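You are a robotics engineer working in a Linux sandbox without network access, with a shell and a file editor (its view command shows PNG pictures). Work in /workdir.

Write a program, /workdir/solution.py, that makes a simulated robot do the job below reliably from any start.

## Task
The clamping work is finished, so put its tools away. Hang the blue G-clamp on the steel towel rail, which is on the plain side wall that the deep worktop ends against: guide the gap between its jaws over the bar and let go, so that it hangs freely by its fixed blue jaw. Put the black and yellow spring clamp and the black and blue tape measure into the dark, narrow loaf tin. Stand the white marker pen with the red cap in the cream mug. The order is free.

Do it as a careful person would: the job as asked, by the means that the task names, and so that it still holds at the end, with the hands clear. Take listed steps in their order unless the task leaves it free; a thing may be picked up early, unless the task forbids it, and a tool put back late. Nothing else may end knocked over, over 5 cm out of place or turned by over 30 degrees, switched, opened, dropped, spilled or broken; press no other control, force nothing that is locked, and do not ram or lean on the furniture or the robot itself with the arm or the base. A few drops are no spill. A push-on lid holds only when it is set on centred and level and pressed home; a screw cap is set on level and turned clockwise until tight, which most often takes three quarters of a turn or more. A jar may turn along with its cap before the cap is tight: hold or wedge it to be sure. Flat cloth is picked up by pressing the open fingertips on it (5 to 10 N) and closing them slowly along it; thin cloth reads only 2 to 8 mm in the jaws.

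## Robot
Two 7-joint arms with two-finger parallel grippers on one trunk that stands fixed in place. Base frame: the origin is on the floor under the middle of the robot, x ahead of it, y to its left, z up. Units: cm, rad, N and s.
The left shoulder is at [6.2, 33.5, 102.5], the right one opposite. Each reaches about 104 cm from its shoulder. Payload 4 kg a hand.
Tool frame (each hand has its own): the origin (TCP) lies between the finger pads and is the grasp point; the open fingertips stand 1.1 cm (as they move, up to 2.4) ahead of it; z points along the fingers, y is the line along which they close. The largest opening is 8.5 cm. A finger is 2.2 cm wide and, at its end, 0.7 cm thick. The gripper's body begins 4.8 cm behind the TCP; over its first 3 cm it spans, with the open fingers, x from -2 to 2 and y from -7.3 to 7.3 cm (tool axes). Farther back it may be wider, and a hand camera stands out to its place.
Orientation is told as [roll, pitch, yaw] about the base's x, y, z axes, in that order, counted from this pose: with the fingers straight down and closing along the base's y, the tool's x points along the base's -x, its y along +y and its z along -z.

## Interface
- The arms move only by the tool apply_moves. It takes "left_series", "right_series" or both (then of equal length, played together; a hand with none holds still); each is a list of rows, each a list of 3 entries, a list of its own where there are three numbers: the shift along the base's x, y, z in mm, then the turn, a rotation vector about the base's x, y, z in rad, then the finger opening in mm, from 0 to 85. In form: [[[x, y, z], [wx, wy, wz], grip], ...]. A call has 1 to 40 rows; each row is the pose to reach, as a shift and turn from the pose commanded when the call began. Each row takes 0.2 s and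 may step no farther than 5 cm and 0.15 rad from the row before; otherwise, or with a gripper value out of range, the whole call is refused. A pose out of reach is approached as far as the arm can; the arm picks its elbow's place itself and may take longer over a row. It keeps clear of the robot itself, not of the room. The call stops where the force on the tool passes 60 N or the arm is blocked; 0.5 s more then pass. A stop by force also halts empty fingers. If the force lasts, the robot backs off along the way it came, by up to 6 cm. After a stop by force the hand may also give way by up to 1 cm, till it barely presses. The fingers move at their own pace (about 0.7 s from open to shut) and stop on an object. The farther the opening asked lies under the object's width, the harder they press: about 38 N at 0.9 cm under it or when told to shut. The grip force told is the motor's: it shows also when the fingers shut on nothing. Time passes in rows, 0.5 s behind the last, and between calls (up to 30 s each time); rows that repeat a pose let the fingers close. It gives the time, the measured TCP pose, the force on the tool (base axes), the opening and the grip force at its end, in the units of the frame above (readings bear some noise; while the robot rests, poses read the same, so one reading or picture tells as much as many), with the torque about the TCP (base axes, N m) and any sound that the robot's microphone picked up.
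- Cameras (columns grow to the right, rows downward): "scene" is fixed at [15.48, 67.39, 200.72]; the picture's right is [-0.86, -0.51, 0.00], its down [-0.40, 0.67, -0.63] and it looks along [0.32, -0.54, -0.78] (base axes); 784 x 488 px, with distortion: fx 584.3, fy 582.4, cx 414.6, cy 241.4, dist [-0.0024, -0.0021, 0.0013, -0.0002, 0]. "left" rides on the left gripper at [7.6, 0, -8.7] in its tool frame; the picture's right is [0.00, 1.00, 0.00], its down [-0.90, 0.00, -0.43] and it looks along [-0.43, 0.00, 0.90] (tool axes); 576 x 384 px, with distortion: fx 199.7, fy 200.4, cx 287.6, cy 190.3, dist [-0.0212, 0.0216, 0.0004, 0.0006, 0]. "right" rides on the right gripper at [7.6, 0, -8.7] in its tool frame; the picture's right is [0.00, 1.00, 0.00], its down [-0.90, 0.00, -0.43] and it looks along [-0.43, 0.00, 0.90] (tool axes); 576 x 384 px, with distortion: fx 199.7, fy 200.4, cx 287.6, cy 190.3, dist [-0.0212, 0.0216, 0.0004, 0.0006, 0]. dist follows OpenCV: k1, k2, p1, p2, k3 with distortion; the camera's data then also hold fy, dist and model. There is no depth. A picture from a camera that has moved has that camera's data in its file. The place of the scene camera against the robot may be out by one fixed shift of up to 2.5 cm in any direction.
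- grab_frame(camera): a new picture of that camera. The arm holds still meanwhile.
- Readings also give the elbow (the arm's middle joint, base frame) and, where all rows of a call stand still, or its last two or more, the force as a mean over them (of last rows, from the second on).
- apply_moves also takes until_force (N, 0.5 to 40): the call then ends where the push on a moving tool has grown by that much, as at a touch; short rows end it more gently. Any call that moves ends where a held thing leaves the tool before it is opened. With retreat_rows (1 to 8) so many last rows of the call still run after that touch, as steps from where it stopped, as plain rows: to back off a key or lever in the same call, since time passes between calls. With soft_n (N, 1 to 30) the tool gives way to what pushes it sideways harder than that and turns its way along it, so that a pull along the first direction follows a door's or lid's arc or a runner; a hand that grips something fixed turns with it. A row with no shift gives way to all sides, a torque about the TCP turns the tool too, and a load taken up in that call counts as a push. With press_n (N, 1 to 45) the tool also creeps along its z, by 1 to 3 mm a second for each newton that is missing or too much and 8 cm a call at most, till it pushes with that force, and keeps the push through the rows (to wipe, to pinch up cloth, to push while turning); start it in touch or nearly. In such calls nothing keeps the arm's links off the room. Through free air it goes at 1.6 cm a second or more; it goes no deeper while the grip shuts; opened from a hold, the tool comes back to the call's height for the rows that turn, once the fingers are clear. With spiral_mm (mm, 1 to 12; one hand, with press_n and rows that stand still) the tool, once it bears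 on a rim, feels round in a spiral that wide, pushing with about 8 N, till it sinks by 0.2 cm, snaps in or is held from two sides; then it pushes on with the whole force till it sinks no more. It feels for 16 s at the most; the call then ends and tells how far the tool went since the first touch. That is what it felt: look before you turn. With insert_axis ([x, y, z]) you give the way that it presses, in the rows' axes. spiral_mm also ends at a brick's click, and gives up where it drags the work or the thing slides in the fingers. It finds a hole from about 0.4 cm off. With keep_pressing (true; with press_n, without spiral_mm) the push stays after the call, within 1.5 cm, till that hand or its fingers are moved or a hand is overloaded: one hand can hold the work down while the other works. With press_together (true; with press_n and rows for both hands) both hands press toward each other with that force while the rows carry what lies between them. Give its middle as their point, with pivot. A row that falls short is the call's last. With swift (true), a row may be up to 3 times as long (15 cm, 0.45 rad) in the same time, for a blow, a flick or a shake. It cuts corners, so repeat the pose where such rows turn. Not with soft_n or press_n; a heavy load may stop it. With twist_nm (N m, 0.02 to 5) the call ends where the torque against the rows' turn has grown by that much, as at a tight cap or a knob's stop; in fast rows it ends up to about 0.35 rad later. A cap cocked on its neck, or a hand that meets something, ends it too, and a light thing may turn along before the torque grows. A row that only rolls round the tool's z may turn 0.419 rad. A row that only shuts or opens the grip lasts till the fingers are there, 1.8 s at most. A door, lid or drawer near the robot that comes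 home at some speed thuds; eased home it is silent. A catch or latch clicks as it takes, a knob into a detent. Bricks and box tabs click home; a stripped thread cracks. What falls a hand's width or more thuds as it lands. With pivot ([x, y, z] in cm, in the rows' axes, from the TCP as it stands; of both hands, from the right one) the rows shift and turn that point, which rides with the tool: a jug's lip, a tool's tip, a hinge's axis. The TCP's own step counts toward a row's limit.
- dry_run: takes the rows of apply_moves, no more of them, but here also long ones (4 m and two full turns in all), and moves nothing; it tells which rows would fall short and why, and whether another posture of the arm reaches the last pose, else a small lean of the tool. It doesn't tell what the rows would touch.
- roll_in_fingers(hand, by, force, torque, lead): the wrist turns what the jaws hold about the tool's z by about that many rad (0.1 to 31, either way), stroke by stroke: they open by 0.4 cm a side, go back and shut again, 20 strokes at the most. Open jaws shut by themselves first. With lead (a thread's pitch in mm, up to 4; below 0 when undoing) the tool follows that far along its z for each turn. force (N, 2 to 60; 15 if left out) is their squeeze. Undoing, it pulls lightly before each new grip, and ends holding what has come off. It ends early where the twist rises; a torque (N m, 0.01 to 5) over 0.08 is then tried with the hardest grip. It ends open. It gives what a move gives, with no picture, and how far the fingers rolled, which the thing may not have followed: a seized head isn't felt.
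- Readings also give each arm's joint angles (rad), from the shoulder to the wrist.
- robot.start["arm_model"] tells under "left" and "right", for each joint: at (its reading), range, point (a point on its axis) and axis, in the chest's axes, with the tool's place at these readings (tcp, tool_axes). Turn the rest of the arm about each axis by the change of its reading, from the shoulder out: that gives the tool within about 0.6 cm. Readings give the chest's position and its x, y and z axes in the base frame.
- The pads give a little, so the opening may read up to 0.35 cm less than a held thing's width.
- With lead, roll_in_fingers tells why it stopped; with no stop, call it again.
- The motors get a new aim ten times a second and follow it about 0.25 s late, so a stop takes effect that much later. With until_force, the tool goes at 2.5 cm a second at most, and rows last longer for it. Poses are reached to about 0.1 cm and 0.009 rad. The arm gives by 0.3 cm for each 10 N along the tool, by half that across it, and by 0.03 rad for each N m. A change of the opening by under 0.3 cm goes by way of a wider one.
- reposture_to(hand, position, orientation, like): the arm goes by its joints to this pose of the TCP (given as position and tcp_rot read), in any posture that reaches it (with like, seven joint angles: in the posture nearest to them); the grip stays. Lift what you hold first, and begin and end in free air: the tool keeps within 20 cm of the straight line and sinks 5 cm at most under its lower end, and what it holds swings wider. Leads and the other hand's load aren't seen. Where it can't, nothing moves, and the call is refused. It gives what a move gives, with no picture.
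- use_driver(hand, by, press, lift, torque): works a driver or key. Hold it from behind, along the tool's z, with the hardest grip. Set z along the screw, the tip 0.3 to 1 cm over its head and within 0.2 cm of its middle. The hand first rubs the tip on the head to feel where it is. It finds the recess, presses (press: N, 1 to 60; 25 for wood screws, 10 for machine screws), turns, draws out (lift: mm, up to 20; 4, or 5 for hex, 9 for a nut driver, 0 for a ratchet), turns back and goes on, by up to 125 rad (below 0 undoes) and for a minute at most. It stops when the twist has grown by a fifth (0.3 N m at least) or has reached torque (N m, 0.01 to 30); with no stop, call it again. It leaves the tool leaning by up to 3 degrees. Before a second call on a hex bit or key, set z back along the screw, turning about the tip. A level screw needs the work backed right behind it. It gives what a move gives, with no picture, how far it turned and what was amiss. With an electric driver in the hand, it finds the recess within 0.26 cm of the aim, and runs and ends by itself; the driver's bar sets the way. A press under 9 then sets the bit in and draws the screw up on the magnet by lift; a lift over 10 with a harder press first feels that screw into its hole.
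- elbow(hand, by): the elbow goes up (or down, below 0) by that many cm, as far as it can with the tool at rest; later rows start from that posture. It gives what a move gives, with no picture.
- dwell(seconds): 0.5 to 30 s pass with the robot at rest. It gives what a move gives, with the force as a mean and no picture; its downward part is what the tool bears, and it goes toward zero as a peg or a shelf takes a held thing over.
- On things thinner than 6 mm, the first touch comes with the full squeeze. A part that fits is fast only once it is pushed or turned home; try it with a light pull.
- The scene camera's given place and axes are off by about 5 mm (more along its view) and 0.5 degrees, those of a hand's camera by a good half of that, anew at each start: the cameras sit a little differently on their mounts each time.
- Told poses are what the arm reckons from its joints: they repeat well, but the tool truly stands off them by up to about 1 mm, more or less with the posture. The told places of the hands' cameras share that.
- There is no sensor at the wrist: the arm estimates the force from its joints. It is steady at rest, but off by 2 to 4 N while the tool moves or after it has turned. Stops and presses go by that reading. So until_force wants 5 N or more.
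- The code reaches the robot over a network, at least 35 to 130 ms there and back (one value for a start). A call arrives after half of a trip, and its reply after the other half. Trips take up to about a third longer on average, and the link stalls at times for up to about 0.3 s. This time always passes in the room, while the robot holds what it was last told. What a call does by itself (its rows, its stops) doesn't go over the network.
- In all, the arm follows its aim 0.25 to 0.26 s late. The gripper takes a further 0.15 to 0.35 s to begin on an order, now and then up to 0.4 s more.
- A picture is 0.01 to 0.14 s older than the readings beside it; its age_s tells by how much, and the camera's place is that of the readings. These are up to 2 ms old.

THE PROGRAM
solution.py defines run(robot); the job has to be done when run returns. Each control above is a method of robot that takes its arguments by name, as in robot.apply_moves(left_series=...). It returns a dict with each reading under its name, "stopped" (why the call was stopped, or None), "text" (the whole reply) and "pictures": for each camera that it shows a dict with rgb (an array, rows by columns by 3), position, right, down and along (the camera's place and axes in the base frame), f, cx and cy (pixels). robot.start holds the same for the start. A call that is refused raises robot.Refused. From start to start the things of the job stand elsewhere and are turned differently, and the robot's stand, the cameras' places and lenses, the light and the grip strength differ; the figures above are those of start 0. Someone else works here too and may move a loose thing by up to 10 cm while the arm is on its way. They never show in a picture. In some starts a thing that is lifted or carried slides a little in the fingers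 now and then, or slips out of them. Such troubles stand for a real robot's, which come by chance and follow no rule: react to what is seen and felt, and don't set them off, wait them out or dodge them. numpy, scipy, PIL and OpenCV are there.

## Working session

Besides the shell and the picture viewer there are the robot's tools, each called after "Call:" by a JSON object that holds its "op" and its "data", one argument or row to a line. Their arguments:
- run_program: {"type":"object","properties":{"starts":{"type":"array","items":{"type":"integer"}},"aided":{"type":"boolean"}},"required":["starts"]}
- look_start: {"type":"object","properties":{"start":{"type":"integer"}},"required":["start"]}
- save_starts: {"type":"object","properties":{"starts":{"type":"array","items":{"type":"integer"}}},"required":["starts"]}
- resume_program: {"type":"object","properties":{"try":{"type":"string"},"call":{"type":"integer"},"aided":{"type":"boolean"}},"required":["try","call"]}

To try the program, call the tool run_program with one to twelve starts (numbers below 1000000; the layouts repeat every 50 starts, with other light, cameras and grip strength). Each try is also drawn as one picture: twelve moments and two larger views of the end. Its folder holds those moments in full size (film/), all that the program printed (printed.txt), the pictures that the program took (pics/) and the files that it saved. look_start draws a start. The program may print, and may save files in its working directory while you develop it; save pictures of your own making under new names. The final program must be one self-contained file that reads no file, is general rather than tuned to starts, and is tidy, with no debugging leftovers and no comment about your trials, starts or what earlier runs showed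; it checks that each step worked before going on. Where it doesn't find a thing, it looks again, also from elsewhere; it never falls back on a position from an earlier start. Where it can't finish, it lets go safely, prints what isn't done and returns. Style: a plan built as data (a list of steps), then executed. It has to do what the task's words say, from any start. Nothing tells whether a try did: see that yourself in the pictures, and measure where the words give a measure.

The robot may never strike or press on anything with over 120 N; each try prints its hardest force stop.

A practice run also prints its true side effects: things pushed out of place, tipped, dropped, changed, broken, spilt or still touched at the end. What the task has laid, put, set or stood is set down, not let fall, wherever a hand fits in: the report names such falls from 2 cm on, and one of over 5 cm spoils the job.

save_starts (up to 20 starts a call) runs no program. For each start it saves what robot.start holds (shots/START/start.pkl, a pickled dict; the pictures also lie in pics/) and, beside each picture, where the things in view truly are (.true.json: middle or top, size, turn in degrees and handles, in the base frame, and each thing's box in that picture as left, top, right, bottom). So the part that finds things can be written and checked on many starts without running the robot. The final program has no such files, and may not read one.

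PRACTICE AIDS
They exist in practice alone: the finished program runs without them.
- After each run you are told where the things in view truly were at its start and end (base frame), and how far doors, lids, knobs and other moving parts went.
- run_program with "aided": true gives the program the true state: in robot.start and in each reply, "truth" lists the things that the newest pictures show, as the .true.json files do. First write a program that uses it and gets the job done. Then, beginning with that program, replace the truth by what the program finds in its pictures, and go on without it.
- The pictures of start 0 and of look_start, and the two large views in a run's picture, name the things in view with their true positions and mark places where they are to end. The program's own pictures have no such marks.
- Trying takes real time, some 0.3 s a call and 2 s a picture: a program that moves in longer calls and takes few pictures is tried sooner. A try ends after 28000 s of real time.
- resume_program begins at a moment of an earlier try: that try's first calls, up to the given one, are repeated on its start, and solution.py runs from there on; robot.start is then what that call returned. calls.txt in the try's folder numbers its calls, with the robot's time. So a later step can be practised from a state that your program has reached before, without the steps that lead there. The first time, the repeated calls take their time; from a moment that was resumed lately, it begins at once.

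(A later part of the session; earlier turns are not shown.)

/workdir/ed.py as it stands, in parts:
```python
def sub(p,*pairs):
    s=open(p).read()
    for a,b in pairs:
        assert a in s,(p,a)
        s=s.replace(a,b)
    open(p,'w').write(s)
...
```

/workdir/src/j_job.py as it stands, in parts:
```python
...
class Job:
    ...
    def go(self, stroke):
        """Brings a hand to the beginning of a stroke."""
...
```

```bash
cd /workdir && wc -l src/*.py && grep -n "Blocked\|class .*Setback\|class .*Exception" src/*.py && cat build.sh g40.sh
```

```text
   205 src/a_geometry.py
   161 src/b_robot.py
   154 src/c_shapes.py
   227 src/d_vision.py
    81 src/e_rail.py
   131 src/f_rig.py
   187 src/g_scene.py
   501 src/h_planner.py
   134 src/i_eyes.py
   400 src/j_job.py
  2181 total
src/a_geometry.py:22:class Setback(Exception):
src/a_geometry.py:26:class Refusal(Setback):
src/a_geometry.py:30:class DeadEnd(Setback):
src/f_rig.py:13:class Dropped(Setback):
src/f_rig.py:131:            raise Blocked(f"the {hand} hand ended {distance:.1f} cm and {angle:.2f} rad off its aim")
src/j_job.py:53:            raise Blocked(f"no free way was found for the {stroke.hand} arm")
src/j_job.py:60:        except Blocked:
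#!/bin/bash
cd /workdir; cat src/*.py > solution.py
[ "$1" = dev ] && cat dev_hooks.py >> solution.py
[ -n "$2" ] && cat "$2" >> solution.py
python -c "import ast;ast.parse(open('solution.py').read())" && wc -l solution.py
export OMP_NUM_THREADS=1 OPENBLAS_NUM_THREADS=1; (python tp1.py $(seq 0 2 39) > /tmp/a.txt 2>&1 & python tp1.py $(seq 1 2 39) > /tmp/b.txt 2>&1; wait); sort -n -s /tmp/a.txt /tmp/b.txt
```

```bash
cd /workdir && cat src/a_geometry.py src/b_robot.py
```

```text
"""Puts the clamping tools away: G-clamp on the towel rail, spring clamp and
tape measure in the loaf tin, marker pen in the mug.

Lengths are in cm, angles in rad. A pose is a 4 x 4 matrix in the base frame.
"""
from dataclasses import dataclass, field
from itertools import islice

import cv2
import numpy as np
from scipy.optimize import minimize
from scipy.sparse.csgraph import dijkstra
from scipy.spatial.distance import cdist
from scipy.spatial.transform import Rotation

HANDS = ("left", "right")
WORKTOP = 90.0
X, Y, Z = np.eye(3)
FINGERS_DOWN = np.diag([-1.0, 1.0, -1.0, 1.0])


class Setback(Exception):
    """A step did not work out; the message says what was seen or felt."""


class Refusal(Setback):
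    """The robot would not make a move."""


class DeadEnd(Setback):
    """Trying the same again at once would not help."""


def other(hand):
    return HANDS[1 - HANDS.index(hand)]


# ---------------------------------------------------------------- geometry

def unit(v):
    v = np.asarray(v, float)
    return v / (np.linalg.norm(v, axis=-1, keepdims=True) + 1e-12)


def wrap(angle):
    return (angle + np.pi) % (2 * np.pi) - np.pi


def ramp(value, low, high):
    return np.clip((value - low) / (high - low), 0, 1)


def shift(*offset):
    """Translation by (x, y, z), or by each vector of an array."""
    offset = np.asarray(offset[0] if len(offset) == 1 else offset, float)
    pose = np.tile(np.eye(4), offset.shape[:-1] + (1, 1))
    pose[..., :3, 3] = offset
    return pose


def turn(axis, angle):
    """Rotation about a unit axis by an angle, or by each angle of an array."""
    cross = np.zeros((4, 4))
    cross[:3, :3] = np.cross(np.eye(3), axis)
    angle = np.asarray(angle, float)[..., None, None]
    return np.eye(4) + np.sin(angle) * cross + (1 - np.cos(angle)) * (cross @ cross)


def spin(vectors):
    """Rotation by each rotation vector of an array."""
    pose = shift(np.zeros_like(vectors))
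    pose[:, :3, :3] = Rotation.from_rotvec(vectors).as_matrix()
    return pose


def about(points, vectors):
    """Rotation about each point of an array by its rotation vector."""
    return shift(points) @ spin(vectors) @ shift(-points)


def flat(x, y, yaw, z=WORKTOP):
    return shift(x, y, z) @ turn(Z, yaw)


def facing(place, direction, side=X):
    """Pose at a place whose z points along a direction and whose x is nearest to side."""
    forward = unit(direction)
    across = unit(np.cross(forward, side))
    pose = shift(place)
    pose[..., :3, :3] = np.stack([np.cross(across, forward), across, forward], axis=-1)
    return pose


def inverse(pose):
    result = np.zeros_like(pose)
    result[..., :3, :3] = np.swapaxes(pose[..., :3, :3], -1, -2)
    result[..., :3, 3:] = -result[..., :3, :3] @ pose[..., :3, 3:]
    result[..., 3, 3] = 1
    return result


def carry(pose, points):
    """Points given in a pose's frame, as seen from outside it."""
    return points @ np.swapaxes(pose[..., :3, :3], -1, -2) + pose[..., None, :3, 3]


def yaw_of(pose):
    return np.arctan2(pose[1, 0], pose[0, 0])


def twist(start, end):
    """Shift and rotation vector that lead from one pose to another."""
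    rotation = end[..., :3, :3] @ np.swapaxes(start[..., :3, :3], -1, -2)
    vector = Rotation.from_matrix(rotation.reshape(-1, 3, 3)).as_rotvec()
    return end[..., :3, 3] - start[..., :3, 3], vector.reshape(rotation.shape[:-1])


def apart(a, b):
    """Distance and angle between two poses."""
    offset, vector = twist(a, b)
    return np.linalg.norm(offset, axis=-1), np.linalg.norm(vector, axis=-1)


def between(start, end, step, angle_step):
    """Evenly spaced poses after start, up to and including end."""
    offset, vector = twist(start, end)
    count = int(max(1, np.ceil(np.linalg.norm(offset) / step), np.ceil(np.linalg.norm(vector) / angle_step)))
    share = np.arange(1, count + 1)[:, None] / count
    return shift(share * offset) @ about(start[:3, 3], share * vector) @ start


def combinations(*choices):
    """One array per list of choices, together covering every combination."""
    return [grid.ravel() for grid in np.meshgrid(*choices, indexing="ij")]


def beads(points, radius, spacing):
    """Balls (x, y, z, radius) strung along a polyline."""
    points = np.asarray(points, float)
    run = np.r_[0, np.cumsum(np.linalg.norm(np.diff(points, axis=0), axis=1))]
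    places = np.linspace(0, run[-1], int(np.ceil(run[-1] / spacing)) + 1)
    columns = [np.interp(places, run, column) for column in points.T]
    return np.stack(columns + [np.full(len(places), radius)], axis=1)


@dataclass
class Box:
    """A solid box, or a cylinder along its x if it is round."""
    pose: np.ndarray
    half: tuple
    round: bool = False

    def distance(self, points):
        x, y, z = np.moveaxis(abs((points - self.pose[:3, 3]) @ self.pose[:3, :3]), -1, 0)
        if self.round:
            y, z = np.sqrt(y * y + z * z), -99.0
        x, y, z = x - self.half[0], y - self.half[1], z - self.half[2]
        outside = np.sqrt(np.maximum(x, 0) ** 2 + np.maximum(y, 0) ** 2 + np.maximum(z, 0) ** 2)
        return outside + np.minimum(np.maximum(np.maximum(x, y), z), 0)

    def at(self, pose):
        return Box(pose @ self.pose, self.half, self.round)


@dataclass
class Cluster:
    """A solid made of balls (x, y, z, radius)."""
    balls: np.ndarray

    def distance(self, points):
        return (cdist(points.reshape(-1, 3), self.balls[:, :3]) - self.balls[:, 3]).min(axis=1).reshape(points.shape[:-1])


def carry_balls(pose, balls):
    return np.c_[carry(pose, balls[:, :3]), balls[:, 3]]


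def gap(centres, radii, solids, care=6.0):
    """Least distance of each set of balls from the solids, as far as it is under care."""
    sets = centres.reshape((-1,) + centres.shape[-2:])
    middles = sets.mean(axis=1)
    spans = (np.linalg.norm(sets - middles[:, None], axis=-1) + radii).max(axis=1)
    least = np.full(len(sets), care)
    for solid in solids:
        near = solid.distance(middles) - spans < least
        if near.any():
            least[near] = np.minimum(least[near], (solid.distance(sets[near]) - radii).min(axis=-1))
    return least.reshape(centres.shape[:-2])


def clearance(poses, balls, solids, care=6.0):
    """Least distance from the solids of balls that ride on each pose."""
    return gap(carry(poses, balls[:, :3]), balls[:, 3], solids, care)


def hidden(eyes, points, balls):
    """For each eye and each of its points, whether a ball lies in the line of sight."""
    lines = points - eyes[:, None]
    lengths, rays = np.linalg.norm(lines, axis=-1), unit(lines)
    blocked = np.zeros(lengths.shape, bool)
    for *centre, radius in balls:
        offsets = (centre - eyes)[:, None]
        along, distance = (rays * offsets).sum(axis=-1), np.linalg.norm(offsets, axis=-1)
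        blocked |= (distance > radius + 2) & (along > 0) & (along < lengths) & (distance ** 2 - along ** 2 < radius ** 2)
    return blocked


# ------------------------------------------------------- the robot's shape

CAMERA_IN_TOOL = np.array([[0, -0.903, -0.43, 7.6], [1, 0, 0, 0], [0, -0.43, 0.903, -8.7], [0, 0, 0, 1]])
HAND_BODY = np.array([
    [0, 1.2, -6.6, 1.9], [0, -1.2, -6.6, 1.9], [0, 1.9, -8.6, 2.3], [0, -1.9, -8.6, 2.3],
    [0, 0, -12.3, 4.3], [0, 0, -16, 4.0], [0, 0, -20, 4.0], [0, 0, -24.5, 4.4],
    [8.1, 0, -10, 2.5], [-4.3, 0, -10.3, 2.8],
    [6, -3.3, -15.3, 2.4], [6, 0, -15.3, 2.4], [6, 3.3, -15.3, 2.4]])
TRUNK = [Box(shift(4.5, 0, 71), (13, 47, 3)), Box(shift(-4, 0, 112), (3, 3, 40)), Box(shift(-3, 0, 155), (7, 13, 9))]
WIDE_OPEN = 8.5


def fingertip(opening):
    """How far the fingertips stand ahead of the TCP; the linkage swings them forward as it shuts."""
    return np.sqrt(5.75 ** 2 - (opening / 2 - 0.57) ** 2) - 3.3


def finger_joints(opening):
    """Places (y, z) of one finger's tip, knuckle and crank."""
    tip, inner = fingertip(opening), opening / 2
    swing = np.arctan2(tip + 3.3, inner - 0.57) - 0.99
    return np.array([[inner, tip], [inner + 2.5, tip - 5.1], [3.06 + 3.17 * np.cos(swing), 3.17 * np.sin(swing) - 8.35]])


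def finger_balls(opening, spacing=1.3):
    """Balls along the edges of both fingers and their linkages."""
    tip, knuckle, crank = finger_joints(opening)
    outlines = [(1.1, 0.0, [tip - [0, 3.7], tip]),
                (1.1, 0.0, [tip + [0.7, 0], tip + [0.7, -0.3]]),
                (0.6, 0.55, [tip + [0.8, -1.2], tip + [0.8, -4.0]]),
                (1.1, 0.65, [tip + [1.3, -4.5], knuckle]),
                (1.3, 0.7, [knuckle, crank])]
    return np.vstack([beads([[sx * half, sy * y, z] for y, z in line], radius, spacing)
                      for half, radius, line in outlines for sx in (-1, 1) for sy in (-1, 1)])


def hand_balls(opening):
    """A few generous balls around the whole hand."""
    tip, knuckle, crank = finger_joints(opening)
    line = [tip + [0.4, -0.8], tip + [0.8, -3.8], knuckle - [0.5, 0], crank]
    return np.vstack([beads([[0, side * y, z] for y, z in line], 1.4, 1.9) for side in (-1, 1)] + [HAND_BODY])


def hand_outline(opening):
    """Balls that fill what the hand can hide from a camera."""
    palm = [beads([[1.3, -2.6, z], [1.3, 2.6, z]], 1.1, 0.7) for z in (-5.5, -6.5)]
    return np.vstack([finger_balls(opening, 0.6) * [0.55, 1, 1, 0.55] + [0, 0, 0, 0.55], HAND_BODY] + palm)


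class Arm:
    """Kinematics of one arm; every method works on whole arrays of postures or poses."""

    SWIVELS = np.radians(np.arange(-90, 91, 15))
    LINKS = [(1, 3, 0.2, 6.0), (1, 3, 0.4, 5.5), (1, 3, 0.6, 5.5), (1, 3, 0.8, 6.0), (1, 3, 1.0, 7.0),
             (3, 5, 0.25, 6.0), (3, 5, 0.5, 5.0), (3, 5, 0.75, 5.0), (3, 5, 1.0, 6.0)]
    RADII = np.array([link[3] for link in LINKS])

    def __init__(self, model, chest):
        self.points = np.array(model["point"] + [model["tcp"]], float)
        self.axes = unit(model["axis"])
        self.low, self.high = np.array(model["range"]).T
        tool = np.array(model["tool_axes"]).T
        for i, angle in enumerate(model["at"]):
            back = turn(self.axes[i], -angle)[:3, :3]
            self.points[i + 1:] = (self.points[i + 1:] - self.points[i]) @ back.T + self.points[i]
            self.axes[i + 1:] = self.axes[i + 1:] @ back.T
            tool = back @ tool
        self.points += chest
        self.tool = Rotation.from_matrix(tool).as_matrix()
        self.shoulder = np.r_[self.points[0, :2], self.points[1, 2]]
        self.upper, self.fore, self.hand = np.diff(self.points[[1, 3, 5, 7], 2])
        self.sense = np.sign(self.axes.sum(axis=1))

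    def chain(self, q):
        """Joint places, joint axes and tool pose."""
        rotation = np.broadcast_to(np.eye(3), q.shape[:-1] + (3, 3))
        places, axes = [np.broadcast_to(self.points[0], q.shape[:-1] + (3,))], []
        for i in range(7):
            axes.append(rotation @ self.axes[i])
            rotation = rotation @ turn(self.axes[i], q[..., i])[..., :3, :3]
            places.append(places[-1] + rotation @ (self.points[i + 1] - self.points[i]))
        pose = shift(places[-1])
        pose[..., :3, :3] = rotation @ self.tool
        return np.stack(places, axis=-2), np.stack(axes, axis=-2), pose

    def links(self, places):
        """Centres of the balls that cover the arm from shoulder to wrist."""
        return np.stack([(1 - share) * places[..., a, :] + share * places[..., b, :]
                         for a, b, share, _ in self.LINKS], axis=-2)

    def balls(self, q):
        """Balls that fill the arm from its mount to its wrist."""
        places = self.chain(q)[0]
        return beads([places[1] - 28 * Z, places[1], places[3], places[5]], 5.6, 5.0)

    def own_gap(self, places, poses, balls):
        """Least distance of balls that ride on the tool from this arm's own upper arm."""
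        offsets = carry(poses, balls[:, :3]) - places[..., 1:2, :]
        direction = unit(places[..., 3:4, :] - places[..., 1:2, :])
        along = (offsets * direction).sum(axis=-1, keepdims=True).clip(0, self.upper)
        return (np.linalg.norm(offsets - along * direction, axis=-1) - balls[:, 3]).min(axis=-1) - 6.0

    def wrists(self, poses):
        return poses[..., :3, 3] - self.hand * poses[..., :3, 2]

    def slack(self, wrists):
        """How far each wrist is from being too far from, or too near to, the shoulder."""
        span = np.linalg.norm(wrists - self.shoulder, axis=-1)
        return np.minimum(self.upper + self.fore - span, span - 25.0)

    def eased(self, poses):
        """The poses, leant outward just enough to be within easy reach."""
        axes = unit(np.cross(poses[:, :3, 3] - self.shoulder, Z))
        poses = poses.copy()
        for _ in range(5):
            lean = spin(0.06 * axes * (self.slack(self.wrists(poses)) < 2.5)[:, None])
            poses[:, :3, :3] = lean[:, :3, :3] @ poses[:, :3, :3]
        return poses

    def margin(self, q):
        """Least angle left to a joint's end."""
        return np.minimum(q - self.low, self.high - q).min(axis=-1)

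    def postures(self, poses):
        """Approximate postures for each pose: every elbow swivel, shoulder flip and wrist flip."""
        poses = poses[:, None]
        line = self.wrists(poses) - self.shoulder
        span = np.linalg.norm(line, axis=-1, keepdims=True)
        line = line / span
        rise = np.arccos(np.clip((self.upper ** 2 + span ** 2 - self.fore ** 2) / (2 * self.upper * span), -1, 1))
        bend = np.arccos(np.clip((span ** 2 - self.upper ** 2 - self.fore ** 2) / (2 * self.upper * self.fore), -1, 1))
        side = unit(np.cross(line, Z))
        out = np.cos(self.SWIVELS)[:, None] * np.cross(side, line) + np.sin(self.SWIVELS)[:, None] * side
        upper, hinge = np.cos(rise) * line + np.sin(rise) * out, np.cross(out, line)
        shoulder = np.stack([np.cross(hinge, upper), hinge, upper], axis=-1)
        forearm = shoulder @ turn(Y, bend[..., 0])[..., :3, :3]
        wrist = np.swapaxes(forearm, -1, -2) @ poses[..., :3, :3] @ self.tool.T
        bend = np.broadcast_to(bend, upper.shape[:-1] + (1,))
        branches = [np.concatenate([self._euler(shoulder, a), bend, self._euler(wrist, b)], axis=-1)
                    for a in (1, -1) for b in (1, -1)]
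        return wrap(np.concatenate(branches, axis=1) * self.sense)

    @staticmethod
    def _euler(m, sign):
        return np.stack([np.arctan2(sign * m[..., 1, 2], sign * m[..., 0, 2]),
                         sign * np.arccos(np.clip(m[..., 2, 2], -1, 1)),
                         np.arctan2(sign * m[..., 2, 1], -sign * m[..., 2, 0])], axis=-1)

    def follow(self, q, poses, rounds=4):
        """The postures nearest to q that reach the poses, and whether they do."""
        for _ in range(rounds):
            places, axes, pose = self.chain(q)
            offset, vector = twist(pose, poses)
            jacobian = np.concatenate([np.cross(axes, places[..., 7:, :] - places[..., :7, :]) / 30, axes], axis=-1)
            error = np.concatenate([offset / 30, vector], axis=-1)[..., None]
            normal = np.swapaxes(jacobian, -1, -2) @ jacobian + 1e-3 * np.eye(6)
            q = q + np.clip((jacobian @ np.linalg.solve(normal, error))[..., 0], -0.4, 0.4)
        distance, angle = apart(self.chain(q)[2], poses)
        return q, (distance < 0.25) & (angle < 0.02)
```

```bash
cd /workdir && python - <<'E'
from ed import *
sub('src/a_geometry.py', ('''class DeadEnd(Setback):''','''class Blocked(Setback):
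    """An arm could not get where it was to go."""


class DeadEnd(Setback):'''))
E
cat src/f_rig.py src/g_scene.py
```

```text
# ------------------------------------------------------ working the robot

@dataclass
class Load:
    """A thing in a hand, its pose in the tool's frame, and how far the fingertips reach past where they pinch it."""
    name: str
    pose: np.ndarray
    bite: float


class Dropped(Setback):
    def __init__(self, name, pose):
        super().__init__(f"the {name} left the fingers")
        self.name, self.pose = name, pose


class Rig:
    """The robot's controls and readings, in poses and centimetres."""

    def __init__(self, robot):
        self.robot, self.readings = robot, dict(robot.start)
        chest = np.array(robot.start["chest position"], float)
        self.arms = {hand: Arm(robot.start["arm_model"][hand], chest) for hand in HANDS}
        self.grips = {hand: WIDE_OPEN for hand in HANDS}
        self.loads = {}
        self.scene_shift = np.zeros(3)

    def tool(self, hand):
        pose = shift(self.readings[f"{hand}_position"])
        pose[:3, :3] = Rotation.from_euler("xyz", self.readings[f"{hand}_tcp_rot"]).as_matrix()
        return pose @ FINGERS_DOWN

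    def joints(self, hand):
        return np.array(self.readings[f"{hand}_joint angles"], float)

    def opening(self, hand):
        return float(np.clip(self.readings[f"{hand}_gripper_width"], 0, WIDE_OPEN))

    def force(self, hand):
        return np.array(self.readings[f"{hand}_ft_force"], float)

    def held(self, hand):
        return self.tool(hand) @ self.loads[hand].pose

    def burden(self, hand):
        """Balls around a hand and what it holds, in the tool's frame."""
        load = self.loads.get(hand)
        held = [carry_balls(load.pose, SHAPES[load.name].balls)] if load else []
        return np.vstack([hand_balls(self.opening(hand))] + held)

    def cluster(self, hand):
        """The room that an arm takes up, with its hand and load."""
        return Cluster(np.vstack([self.arms[hand].balls(self.joints(hand)), carry_balls(self.tool(hand), self.burden(hand))]))

    def look(self, camera, masking_loads=False):
        """A new picture, in which the robot, and if wished what it holds, is marked as blocking the view."""
        data = dict(self.robot.grab_frame(camera=camera)["pictures"][camera])
        if camera == "scene":
            data["position"] = data["position"] + self.scene_shift
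        balls = [self.arms[hand].balls(self.joints(hand)) for hand in HANDS]
        balls += [carry_balls(self.tool(hand), hand_outline(self.opening(hand))) for hand in HANDS]
        if masking_loads:
            balls += [carry_balls(self.held(hand), SHAPES[load.name].balls + [0, 0, 0, 0.7]) for hand, load in self.loads.items()]
        return Picture(data, np.vstack(balls))

    def _call(self, control, **arguments):
        """Uses a control and tells whether it was stopped; notices a load that is gone."""
        try:
            reply = getattr(self.robot, control)(**arguments)
        except self.robot.Refused as refusal:
            raise Refusal(f"the robot refused a move ({refusal})") from refusal
        self.readings.update(reply)
        if reply["stopped"] and self.loads:
            self.readings.update(self.robot.dwell(seconds=0.8))
        for hand, load in list(self.loads.items()):
            if self.opening(hand) < 0.6:
                pose = self.held(hand)
                del self.loads[hand]
                self.set_grip(hand, 2.0)
                raise Dropped(load.name, pose)
        return bool(reply["stopped"])

    def set_grip(self, hand, opening):
        if opening != self.grips[hand]:
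            self.grips[hand] = opening
            self._call("apply_moves", **{f"{hand}_series": [[[0, 0, 0], [0, 0, 0], 10 * opening]] * 2})

    def slide(self, hand, poses, step=2.0, touch=None):
        """Moves in straight lines through the poses and tells whether a touch of so many newtons ended it."""
        start = self.tool(hand)
        way = np.concatenate([between(a, b, step, 0.08) for a, b in zip([start, *poses], poses)])
        offsets, vectors = twist(start, way)
        rows = [[(10 * offset).tolist(), vector.tolist(), 10 * self.grips[hand]] for offset, vector in zip(offsets, vectors)]
        stopped = self._call("apply_moves", **{f"{hand}_series": rows}, **({"until_force": touch} if touch else {}))
        if not (stopped and touch):
            self._expect(hand, poses[-1])
        return stopped

    def swing(self, hand, postures, end):
        """Goes by the joints through the postures, in pieces short enough to keep to the checked way."""
        arm, way = self.arms[hand], []
        for a, b in zip(postures, postures[1:]):
            distance = apart(*arm.chain(np.array([a, b]))[2])[0]
            way += list(np.linspace(a, b, 2 + int(max(abs(b - a).max() / 1.0, distance / 30)))[1:])
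        while way:
            origin, posture = self.tool(hand), self.joints(hand)
            pose = arm.chain(way[0])[2] if way[1:] else end
            try:
                if self._reposture(hand, pose, way[0]):
                    self._reposture(hand, origin, posture)
                    raise Setback(f"the {hand} arm was stopped on its way and went back")
            except Refusal:
                if abs(way[0] - posture).max() > 0.15:
                    way.insert(0, (posture + way[0]) / 2)
                    continue
                self.slide(hand, [pose])
            self._expect(hand, pose)
            del way[0]

    def _reposture(self, hand, pose, posture):
        m = pose @ FINGERS_DOWN
        angles = [np.arctan2(m[2, 1], m[2, 2]), np.arctan2(-m[2, 0], np.hypot(m[0, 0], m[1, 0])), yaw_of(m)]
        return self._call("reposture_to", hand=hand, position=pose[:3, 3].tolist(),
                          orientation=[float(angle) for angle in angles], like=posture.tolist())

    def _expect(self, hand, pose):
        distance, angle = apart(self.tool(hand), pose)
        if distance > 1.2 or angle > 0.1:
            raise Blocked(f"the {hand} hand ended {distance:.1f} cm and {angle:.2f} rad off its aim")


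# ------------------------------------- what is where, and where it shall go

SPARE_PLACE = "worktop"
TIN_FLOOR, MUG_FLOOR, MUG_RIM = 0.4, 0.7, 9.5
SEAT = np.array([7.0, 1.0, 0])
GAP_MIDDLE = 5.3
# How far from the middle of the mug the pen passes its rim, and how it leans.
PEN_STANCES = [(0.5, 0.0), (1.5, 0.0), (2.5, 0.14), (2.5, 0.28), (2.5, 0.4), (2.5, 0.52)]


@dataclass
class Goals:
    """Ways for a held thing, four poses each, that end where it is let go; and what each costs."""
    ways: np.ndarray
    costs: np.ndarray


def lowered(poses, costs, heights):
    return Goals(shift(np.array(heights)[:, None] * Z) @ poses[:, None], costs)


class Scene:
    """What is believed about the room. Poses are those of the things that no hand holds."""

    def __init__(self):
        self.poses, self.homes, self.last_seen, self.spare_places = {}, {}, {}, {}
        self.rail = self.bench = None
        self.doubted = {RAIL}

    def others(self, name):
        """Shapes and poses of all but a thing and its contents."""
        return [(SHAPES[each], pose) for each, pose in self.poses.items() if name not in (each, self.homes.get(each, ""))]

    def move(self, name, pose):
        """Notes where a thing rests; what has been put into it goes along."""
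        old = self.poses.get(name, pose)
        if SHAPES[name].symmetric and old[:3, 0] @ pose[:3, 0] < 0:
            pose = pose @ turn(Z, np.pi)
        for each in [each for each, home in self.homes.items() if home == name]:
            self.poses[each] = pose @ inverse(old) @ self.poses[each]
        self.poses[name] = self.last_seen[name] = pose

    def forget(self, name):
        self.poses.pop(name, None)
        self.homes.pop(name, None)

    def solids(self, but=None):
        return [solid for shape, pose in self.others(but) for solid in shape.solids(pose)]

    def set_rail(self, rail):
        """Also sets the bench's frame: on the worktop, level with the foremost thing, x to the back."""
        self.rail = rail
        resting = [pose[:3, 3] for pose in self.last_seen.values() if pose[2, 3] < WORKTOP + 4]
        depths = carry(inverse(rail), np.array(resting or [80 * X]))[:, 0]
        foremost = depths[abs(depths).argmin()]
        self.bench = rail @ shift(foremost, 0, WORKTOP - rail[2, 3]) @ turn(Z, 0 if foremost > 0 else np.pi)

    def fittings(self):
        """The wall and the rail."""
        if self.rail is None:
            return []
        parts = [rod("", (-RAIL_HALF, 0, 0), (RAIL_HALF, 0, 0), 2 * RAIL_RADIUS)]
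        parts += [rod("", (x, RAIL_RADIUS, 0), (x, -RAIL_DEPTH, 0), 2.4 * RAIL_RADIUS) for x in (-RAIL_HALF, RAIL_HALF)]
        return [box.at(self.rail) for box in [Box(shift(0, -RAIL_DEPTH - 50, 0), (300, 50, 300))] + [part.box for part in parts]]

    def room(self):
        """All that is fixed, with a rising allowance for whatever stands at the back of the worktop."""
        solids = TRUNK + self.fittings() + [Box(shift(0, 0, WORKTOP - 50), (300, 300, 50)), Box(shift(-75, 0, 100), (50, 300, 200))]
        if self.bench is not None:
            solids += [Box(self.bench @ shift(74, 0, 0), (50, 300, 5)),
                       Box(self.bench @ shift(27, 0, 5) @ turn(Y, -np.pi / 4) @ shift(0, 0, -50), (300, 300, 50))]
        return solids

    def no_fly(self):
        """The layer over the worktop in which loose things may stand."""
        if self.bench is None:
            return Box(shift(0, 0, WORKTOP), (300, 300, 10.5))
        return Box(self.bench @ shift(90, 0, 0), (100, 300, 10.5))

    def exposure(self, poses, caution=0):
        """How badly a thing would fall from each pose, from 0 low over the worktop to 1 high up or over the floor."""
        bench = shift(45, 0, WORKTOP) if self.bench is None else self.bench
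        depth, _, height = np.moveaxis((inverse(bench) @ poses)[..., :3, 3], -1, 0)
        return np.maximum(ramp(depth, 1 + caution, -4), ramp(height, 30 - 1.5 * caution, 50))

    def inward(self, name):
        """The shift that takes a thing away from the worktop's edge as far as there is room for it."""
        if self.bench is None:
            return np.zeros(3)
        poses = shift(np.arange(1, 6)[:, None] * self.bench[:3, 0]) @ self.poses[name]
        useful = (clearance(poses, SHAPES[name].balls, self.solids(name)) > 0) & ((inverse(self.bench) @ poses)[:, 0, 3] < 9)
        return np.cumprod(useful).sum() * self.bench[:3, 0]

    def on_worktop(self, place):
        """Whether a thing could rest at a place."""
        return self.bench is None or (inverse(self.bench) @ shift(*place, WORKTOP))[0, 3] > -25

    def landmarks(self, name):
        """Points that a camera should take in to see a thing or the rail."""
        if name == RAIL:
            return carry(self.rail, RAIL_LINE[::2])
        corners = SHAPES[name].corners
        return carry(self.poses[name], corners[::len(corners) // 14 | 1])

    def goals(self, name, home):
        return {RAIL: self._on_rail, TIN: self._in_tin, MUG: self._in_mug, SPARE_PLACE: self._set_aside}[home](name)

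    def settled_poses(self, name, home):
        """Poses in which a thing may have come to rest on the rail or in the mug."""
        if home == RAIL:
            along, skew, seat = combinations(np.arange(-18, 18.1, 0.75), np.radians(np.arange(-50, 51, 20)), [-1.5, 0, 1])
            hooks = SEAT + seat[:, None] * Y
            swing = np.arctan2(*(hooks - SHAPES[name].balance)[:, 1::-1].T)
            return self.rail @ shift(along[:, None] * X) @ turn(Z, skew) @ turn(Y, -np.pi / 2) @ turn(Z, -swing) @ shift(-hooks)
        yaw, (out, lean) = np.radians(np.arange(0, 360, 15))[:, None], np.array(PEN_STANCES).T
        rim = shift(self.poses[MUG][:3, 3]) @ turn(Z, yaw) @ shift(out[:, None] * X + MUG_RIM * Z) @ turn(Y, lean - np.pi / 2)
        return (rim @ shift((6.7 - (MUG_RIM - MUG_FLOOR) / np.cos(lean))[:, None] * X)).reshape(-1, 4, 4)

    def _on_rail(self, name):
        """The gap between the jaws passes level over the bar, and then the fixed jaw comes down on it."""
        along, skew, tip, lean = combinations([-15, -11, -6, 0, 6, 11, 15], np.radians([-35, -25, -12, 0, 12, 25, 35]),
                                              np.radians([-4, 4, 14]), np.radians([-20, -10, 0, 10, 20]))
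        seats = SEAT - (1 / np.cos(skew) - 1)[:, None] * 1.2 * Y
        seated = shift(along[:, None] * X) @ turn(Y, lean) @ turn(X, tip) @ turn(Z, skew) @ turn(Y, -np.pi / 2) @ shift(-seats)
        lift = SEAT[0] - GAP_MIDDLE
        offsets = np.array([(0, 10.5, lift), (0, 7, lift), (0, 0, lift), (0, 0, 0)])
        ways = self.rail @ shift(along[:, None, None] * X) @ turn(X, tip)[:, None] @ shift(offsets) @ turn(X, -tip)[:, None]
        costs = (along / 18) ** 2 + 2 * skew ** 2 + 6 * skew ** 4 + 3 * abs(tip - 0.07) + 2 * abs(lean) + 6 * lean ** 2
        return Goals(ways @ shift(-along[:, None, None] * X) @ seated[:, None], costs)

    def _in_mug(self, name):
        """The pen goes in cap up, foot first."""
        leans = np.radians([-20, -10, 0, 10, 20])
        yaw, a, b = combinations(np.radians(np.arange(0, 360, 15)), leans[1:-1], leans)
        poses = turn(Z, yaw) @ turn(X, a) @ turn(Y, b - np.pi / 2) @ shift(2.3 * X)
        poses[:, 2, 3] += MUG_FLOOR - carry(poses, SHAPES[name].corners)[..., 2].min(axis=1)
        return lowered(shift(self.poses[MUG][:3, 3]) @ poses, 1.5 * abs(a) + 6 * b ** 2, [12, MUG_RIM, 5, 0])

    def _tilted(self, shape, yaws):
        """The resting attitudes with the tilts that a far reach calls for, and their resting heights."""
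        rest, yaw, a, b = combinations(range(len(shape.rests)), yaws, np.radians(np.arange(-45, 46, 9)), np.radians(np.arange(-24, 25, 12)))
        attitudes = np.array(shape.rests)[rest]
        heights = attitudes[:, 2, 3].copy()
        attitudes[:, 2, 3] = 0
        return turn(X, a) @ turn(Y, b) @ turn(Z, yaw) @ attitudes, heights, 0.8 * np.hypot(a, b)

    def _set_aside(self, name):
        shape = SHAPES[name]
        poses, heights, costs = self._tilted(shape, np.radians(np.arange(0, 360, 30)))
        poses[:, 2, 3] = -carry(poses, shape.corners)[..., 2].min(axis=1)
        costs = costs + 0.6 * (poses[:, 2, 3] - heights)
        index, x, y = combinations(np.argsort(costs)[:300], [-4, 0, 4], [-4, 0, 4])
        poses = shift(*self.spare_places[name][:2, 3], WORKTOP) @ shift(np.c_[x, y, 0 * x]) @ poses[index]
        free = clearance(poses, shape.balls, self.solids(name)) > 0.5
        return lowered(poses[free], (costs[index] + 0.15 * np.hypot(x, y))[free], [12, 8, 4.5, 0])

    def _tin_relief(self, scale):
        """Heights of the tin's floor, walls and contents on a grid about its middle."""
        x, y = np.meshgrid(np.arange(-20 * scale, 20 * scale) / scale, np.arange(-20 * scale, 20 * scale) / scale)
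        relief = (TIN_FLOOR + 6.2 * np.maximum(np.maximum(abs(x) - 10.5, abs(y) - 4.6), 0)).astype(np.float32)
        for name in [name for name, home in self.homes.items() if home == TIN]:
            corners, layer = carry(inverse(self.poses[TIN]) @ self.poses[name], SHAPES[name].corners), np.zeros_like(relief)
            cv2.fillConvexPoly(layer, cv2.convexHull(((corners[:, :2] + 20) * scale).astype(np.int32)), corners[:, 2].max())
            relief = np.maximum(relief, layer)
        return relief

    def _in_tin(self, name, scale=5):
        """The thing is lowered onto the relief; low, roomy places near an end of the tin cost least."""
        shape, relief = SHAPES[name], self._tin_relief(scale)
        attitudes, heights, tilts = self._tilted(shape, np.arange(4) * np.pi / 2)
        x, y = combinations(np.arange(-8.8, 8.9, 0.8), np.arange(-2.4, 2.5, 0.6))
        widened = cv2.dilate(relief, np.ones((7, 7)))
        poses, costs = [], []
        for attitude, height, tilt in zip(attitudes, heights, tilts):
            points = carry(attitude, shape.corners)
            columns, rows = (np.round((points[:, i] + offset[:, None] + 20) * scale).astype(int) for i, offset in enumerate((x, y)))
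            z, roomy_z = ((levels[rows, columns] - points[:, 2]).max(axis=1) for levels in (relief, widened))
            drop = z - TIN_FLOOR - height
            cost = tilt + (0.6 + 0.3 * drop) * drop + 0.15 * (roomy_z - z) + 0.15 * np.maximum(10.3 - abs(x) - abs(points[:, 0]).max(), 0)
            for i in np.argsort(cost)[:40]:
                for above in (0, 1, 2, 3):
                    if drop[i] + above < 4.4 and cost[i] < 7:
                        poses.append(shift(x[i], y[i], z[i] + above) @ attitude)
                        costs.append(cost[i] + (0.8 + 0.25 * above) * above)
        return lowered(self.poses[TIN] @ np.reshape(poses, (-1, 4, 4)), np.array(costs), [12, 8, 4.5, 0])
```

```bash
cd /workdir && cat src/h_planner.py | head -270
```

```text
# ------------------------------------------------------------------ planning

PARKED = np.array([0, -0.25, 0, 1.25, 0, 1.85, 1.6])
PLAY = 2.0
HANDOVER_COST = 2.5
EASY_SQUEEZE = 13.0
TIP_GAP = -0.05


def opening_for(width):
    """How far the fingers open to take or release something so wide."""
    return np.minimum(width + PLAY, WIDE_OPEN)


@dataclass
class Grasps:
    """Tool poses in a thing's frame, with the width that each pinches and how far the fingertips reach past it."""
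    tools: np.ndarray
    widths: np.ndarray
    bites: np.ndarray
    costs: np.ndarray

    def __getitem__(self, index):
        return Grasps(self.tools[index], self.widths[index], self.bites[index], self.costs[index])

    def load(self, name, index):
        return Load(name, inverse(self.tools[index]), self.bites[index])

    @property
    def openings(self):
        return opening_for(self.widths)

    def strain(self, shape, poses):
        """Cost of the squeeze that keeps the thing from turning in each grasp; the poses broadcast against the grasps.

        Flat pads resist a turn in the thing's own plane far better than one out of it.
        """
        pads = self.tools[:, :3, 3] + (fingertip(self.widths) - 1.2)[:, None] * self.tools[:, :3, 2]
        x, y, _ = (shape.balance - pads).T * shape.weight / EASY_SQUEEZE
        up = np.moveaxis(poses[..., 2, :3], -1, 0)
        return (x * x + y * y) * up[2] ** 2 + (0.3 * (x * up[1] - y * up[0])) ** 2

    def pull(self, shape, poses):
        """Cost of the share of the thing's weight that draws it out toward the fingertips."""
        down = -(poses[..., 2, :3] * self.tools[:, :3, 2]).sum(axis=-1)
        return shape.weight * np.maximum(down - 0.3, 0)

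    def frailty(self, shape):
        """Cost of carrying a heavy thing by a narrow part, which can roll between the pads, or with their very tips."""
        return 0.12 * (shape.weight / self.widths) ** 2 + 0.26 * (shape.weight * np.maximum(1.05 - self.bites, 0)) ** 2


def site_grasps(shape):
    """Every approach to every site that keeps the open hand off the thing."""
    angle, flip = combinations(np.radians(np.arange(0, 360, 12)), [0, np.pi])
    rows = []
    for site in shape.sites:
        frame = facing(site.point, Z if abs(site.closing[2]) < 0.5 else X, site.closing) @ turn(Z, -np.pi / 2)
        tools = frame @ turn(Y, angle) @ turn(Z, flip) @ shift(0, 0, site.bite - fingertip(site.width))
        balls = np.vstack([finger_balls(opening_for(site.width)), HAND_BODY])
        free = clearance(tools[:, None] @ shift(-np.arange(0, 6, 0.7)[:, None] * Z), balls, shape.solids(np.eye(4))).min(axis=1)
        rows += [(tool, site.width, site.bite, site.cost + 0.5 * max(0.6 - room, 0)) for tool, room in zip(tools, free) if room > 0.15]
    return Grasps(*map(np.array, zip(*rows)))


def hand_gaps(first, second):
    """Clearance between two hands on one thing, for each pair of their grasps."""
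    a, b = ([carry_balls(tool, hand_balls(opening)) for tool, opening in zip(each.tools, each.openings)] for each in (first, second))
    starts, b = np.cumsum([0] + [len(balls) for balls in b[:-1]]), np.vstack(b)
    return np.array([np.minimum.reduceat(Cluster(balls).distance(b[:, :3]) - b[:, 3], starts) for balls in a])


def cheapest_path(nodes, costs, true_cost):
    """The nodes on the cheapest way from the first to the second; only edges that come into question are worked out."""
    checked = set()
    for _ in range(1500):
        before, path = dijkstra(costs, indices=0, return_predecessors=True)[1], [1]
        while path[0] > 0:
            path.insert(0, before[path[0]])
        if path[0] < 0:
            break
        unchecked = sorted(set(zip(path, path[1:])) - checked, key=min)
        if not unchecked:
            return nodes[path]
        a, b = unchecked[0]
        costs[a, b] = costs[b, a] = true_cost(nodes[a], nodes[b])
        checked |= {(a, b), (b, a)}
    return None


@dataclass
class Stroke:
    """Straight moves of one hand through its key poses, begun in a given posture."""
    hand: str
    keys: np.ndarray
    posture: np.ndarray
    width: float
    cost: float = 0.0
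    index: int = 0

    @property
    def opening(self):
        return opening_for(self.width)


@dataclass
class Options:
    """Many possible strokes: their costs so far, the widths that they pinch, and a way to get their key poses."""
    costs: np.ndarray
    widths: np.ndarray
    keys: callable


class Planner:
    """Chooses grasps, places, viewpoints and ways that the arms can reach without touching anything."""

    def __init__(self, rig, scene):
        self.rig, self.scene = rig, scene
        self.random = np.random.default_rng(0)
        self.site_grasps = {name: site_grasps(shape) for name, shape in SHAPES.items() if shape.sites}
        self.onward, self.tried_holds = {}, {name: [] for name in SHAPES}
        self.waypoints = {hand: PARKED[None] for hand in HANDS}
        self.parked = {hand: Stroke(hand, arm.chain(PARKED[None])[2], PARKED, WIDE_OPEN) for hand, arm in rig.arms.items()}

    def _usual_room(self, hand):
        """The room as it is while the other arm is parked."""
        return self.scene.room() + [Cluster(self.sweep(self.parked[other(hand)]) + [0, 0, 0, 3])]

    def _present_room(self, hand):
        return self.scene.room() + [Cluster(self.rig.cluster(other(hand)).balls + [0, 0, 0, 3])]

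    def _mount(self, hand):
        return Box(shift(self.rig.arms[hand].shoulder - 10 * Z), (7, 7, 18))

    def _postures(self, hand, keys, solids, origin=None):
        """For each series of tool poses, the cost of the best way to hold the arm, and its first posture.

        origin is the posture that a load is carried from or to, if that is not the present one.
        """
        arm = self.rig.arms[hand]
        q = arm.postures(keys.reshape(-1, 4, 4)).reshape(keys.shape[:2] + (-1, 7))
        links = arm.links(arm.chain(q[:, :, :len(arm.SWIVELS)])[0])
        room = np.tile(gap(links, arm.RADII, solids, care=8.0).min(axis=1), 4)
        margin = arm.margin(q).min(axis=1)
        jump = abs(np.diff(q, axis=1)).max(axis=(1, 3), initial=0)
        change = abs(q[:, 0] - (self.rig.joints(hand) if origin is None else origin))
        toil = 0.12 if origin is not None or hand in self.rig.loads else 0.03
        costs = (0.3 * np.tile(arm.SWIVELS, 4) ** 2 + 0.4 * np.sqrt(change.max(axis=-1)) + toil * change.sum(axis=-1)
                 + 2 * np.maximum(0.45 - margin, 0) + 0.1 * (8 - room) + 0.3 * jump)
        costs[(margin < 0.12) | (room < 2) | (jump > 1.0)] = np.inf
        best = costs.argmin(axis=1)
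        return costs.min(axis=1), q[np.arange(len(q)), 0, best]

    def _rate(self, hand, options, solids, groups=None, room=None):
        """Total costs and postures of the options, worked out until each group's best is known."""
        arm, room = self.rig.arms[hand], room or self._usual_room(hand)
        groups = np.zeros(len(options.costs), int) if groups is None else groups
        waiting = np.argsort(options.costs)[:np.isfinite(options.costs).sum()]
        best, totals, postures = np.full(groups.max(initial=0) + 1, np.inf), np.full(len(groups), np.inf), {}
        for _ in range(60):
            batch, waiting = waiting[:250], waiting[250:]
            if not len(batch):
                break
            keys = options.keys(batch)
            steps = keys[:, :-1, None] + np.diff(keys, axis=1)[:, :, None] * np.arange(3)[:, None, None] / 3
            steps = np.concatenate([steps.reshape(len(keys), -1, 4, 4), keys[:, -1:]], axis=1)
            free = np.where(arm.slack(arm.wrists(keys)).min(axis=1) > 1.2, 1.5, -1.0)
            for balls, against, spare, chosen in [(HAND_BODY, room + solids + [self._mount(hand)], 0.7, True)] + [
                    (finger_balls(opening_for(width)), self.scene.fittings() + solids, 0.0, options.widths[batch] == width)
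                    for width in np.unique(options.widths[batch])]:
                chosen = chosen & (free > 0.2)
                free[chosen] = np.minimum(free[chosen], clearance(steps[chosen], balls, against, 2.2).min(axis=1) - spare)
            batch, keys, free = (each[free > 0.2] for each in (batch, keys, free))
            if len(batch):
                costs, q = self._postures(hand, keys, room + solids)
                totals[batch] = options.costs[batch] + costs + 0.6 * (1.5 - free) ** 2
                postures.update(zip(batch, q))
                np.minimum.at(best, groups[batch], totals[batch])
                waiting = waiting[options.costs[waiting] + 0.5 < best[groups[waiting]]]
        return totals, postures

    def _traced(self, hand, keys, q, solids):
        """The exact first posture, if the arm can follow the keys from it."""
        arm = self.rig.arms[hand]
        q, reached = arm.follow(q, keys[0], rounds=8)
        way = [q]
        for pose in [pose for a, b in zip(keys, keys[1:]) for pose in between(a, b, 3.0, 0.15)]:
            q, arrived = arm.follow(q, pose)
            way.append(q)
            reached &= arrived
        places, _, poses = arm.chain(np.array(way))
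        room = min(gap(arm.links(places), arm.RADII, solids).min(), arm.own_gap(places, poses, self.rig.burden(hand)).min())
        return way[0] if reached and arm.margin(np.array(way)).min() > 0.06 and room > 1 else None

    def _strokes(self, hand, options, totals, postures, room=None):
        """The rated options that bear a close check, best first."""
        for index in np.argsort(totals)[:min(25, np.isfinite(totals).sum())]:
            keys = options.keys(np.array([index]))[0]
            posture = self._traced(hand, keys, postures[index], room or self._usual_room(hand))
            if posture is not None:
                yield Stroke(hand, keys, posture, options.widths[index], totals[index], index)

    def _best(self, hand, options, solids, room):
        """The best of the options to which the arm has a way from where it is."""
        strokes = self._strokes(hand, options, *self._rate(hand, options, solids, room=room), room)
        return next((stroke for stroke in islice(strokes, 7) if self.route(hand, stroke.posture, rounds=1) is not None), None)

    def _pinches(self, name):
        """Grasps from above with the fingertips no lower than the worktop: their tool poses, and how each holds the thing."""
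        grasps = self.site_grasps[name]
        tools = self.scene.poses[name] @ grasps.tools
        index, roll = combinations(np.flatnonzero((tools[:, 2, 2] < -0.55) & (abs(tools[:, 2, 1]) < 0.3)), np.radians(np.arange(-24, 25, 6)))
        grasps, tools = grasps[index], tools[index]
        points = tools[:, :3, 3] + (fingertip(grasps.widths) - grasps.bites)[:, None] * tools[:, :3, 2]
        faces = points[:, 2] + np.outer([-0.5, 0.5], grasps.widths * tools[:, 2, 1])
        tools = about(points, (roll - np.arcsin(tools[:, 2, 1]))[:, None] * unit(np.cross(tools[:, :3, 1], Z))) @ tools
        lowest = np.minimum(*[tools[:, 2, 3] + fingertip(opening) * tools[:, 2, 2] - 1.1 * abs(tools[:, 2, 0])
                              - (opening / 2 + 0.7) * abs(tools[:, 2, 1]) for opening in (grasps.widths, grasps.openings)])
        back = np.maximum(WORKTOP + TIP_GAP - lowest, 0) / -tools[:, 2, 2]
        tools, grasps.tools = (each @ shift(-back[:, None] * Z) for each in (tools, grasps.tools))
        tips = tools[:, 2, 3] + fingertip(grasps.widths) * tools[:, 2, 2] + np.outer([-0.5, 0.5], grasps.widths * tools[:, 2, 1])
        grasps.bites = (faces - tips).min(axis=0) + 0.6 * abs(tools[:, 2, 0])
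        grasps.costs += (1 + SHAPES[name].weight) * (np.maximum(0.83 - grasps.bites, 0) ** 2 + abs(roll)) + 0.5 * (1 + tools[:, 2, 2])
        for pose, width in self.tried_holds[name]:
            grasps.costs += 0.7 * (apart(grasps.tools, inverse(pose))[1] < 0.5) + 0.5 * (grasps.widths == width)
        return tools[grasps.bites > -0.2], grasps[grasps.bites > -0.2]

    def _pick_options(self, hand, name):
        """Strokes that pinch a thing and lift it away from the edge.

        Where its weight would twist it, it is first reared up on its far end.
        """
        pose, shape, arm = self.scene.poses[name], SHAPES[name], self.rig.arms[hand]
        tools, holds = self._pinches(name)
        index, rear = combinations(np.arange(len(tools)), np.radians([0, 40, 65]))
        useful = (rear == 0) | (holds.strain(shape, pose)[index] > 1.2)
        tools, holds, rear = tools[index[useful]], holds[index[useful]], rear[useful]
        pads = tools[:, :3, 3] + tools[:, :3, 2]
        axes = unit(np.cross(Z, carry(pose, np.array([shape.balance]))[0] - pads))
        motions = np.stack([about(pads, share * rear[:, None] * axes) for share in (0, 1 / 3, 2 / 3, 1)], axis=1)
        sunk = WORKTOP - carry(motions @ pose, shape.corners[::3])[..., 2].min(axis=-1)
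        rising = shift((sunk - sunk[:, :1])[..., None] * Z) @ motions @ tools[:, None]
        lifted = [arm.eased(shift(self.scene.inward(name) + height * Z) @ rising[:, -1]) for height in (3.5, 12)]
        keys = np.stack([arm.eased(shift(12 * Z) @ tools), tools @ shift(-5 * Z), *np.moveaxis(rising, 1, 0),
                         shift(2 * Z) @ rising[:, -1], *lifted], axis=1)
        holds.costs += holds.strain(shape, motions[:, -1] @ pose) + 0.8 * rear
        return Options(holds.costs, holds.widths, lambda batch: keys[batch]), holds

    def _risk(self, name, grasps, poses):
        """Cost of the chance that a thing turns in the fingers, or slides out where it would fall badly."""
        return grasps.strain(SHAPES[name], poses) + 1.3 * self.scene.exposure(poses) * grasps.pull(SHAPES[name], poses)

    def _place_options(self, hand, name, goals, grasps):
        """Every goal with every grasp: the way in, and then the hand drawn back."""
        arm, count = self.rig.arms[hand], len(grasps.costs)
        costs = goals.costs[:, None] + grasps.costs + self._risk(name, grasps, goals.ways[:, -1:])
        costs += self.scene.exposure(goals.ways[:, -1:]) * grasps.frailty(SHAPES[name])
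        costs[clearance(goals.ways[:, 0], SHAPES[name].balls, [self._mount(each) for each in HANDS]) < 1.5] = np.inf
        for key in (1, -1):
            costs[arm.slack(carry(goals.ways[:, key], arm.wrists(grasps.tools))) < 1.2] = np.inf
        costs[carry(goals.ways[:, -1], arm.wrists(grasps.tools))[..., 2] < WORKTOP + 8] = np.inf

        def keys(batch):
            tools = goals.ways[batch // count] @ grasps.tools[batch % count, None]
            tools[:, 0] = arm.eased(tools[:, 0])
            return np.concatenate([tools, tools[:, [-1, 0]] @ shift(-5 * Z)], axis=1)

        return Options(costs.ravel(), np.tile(grasps.widths, len(goals.costs)), keys)
```

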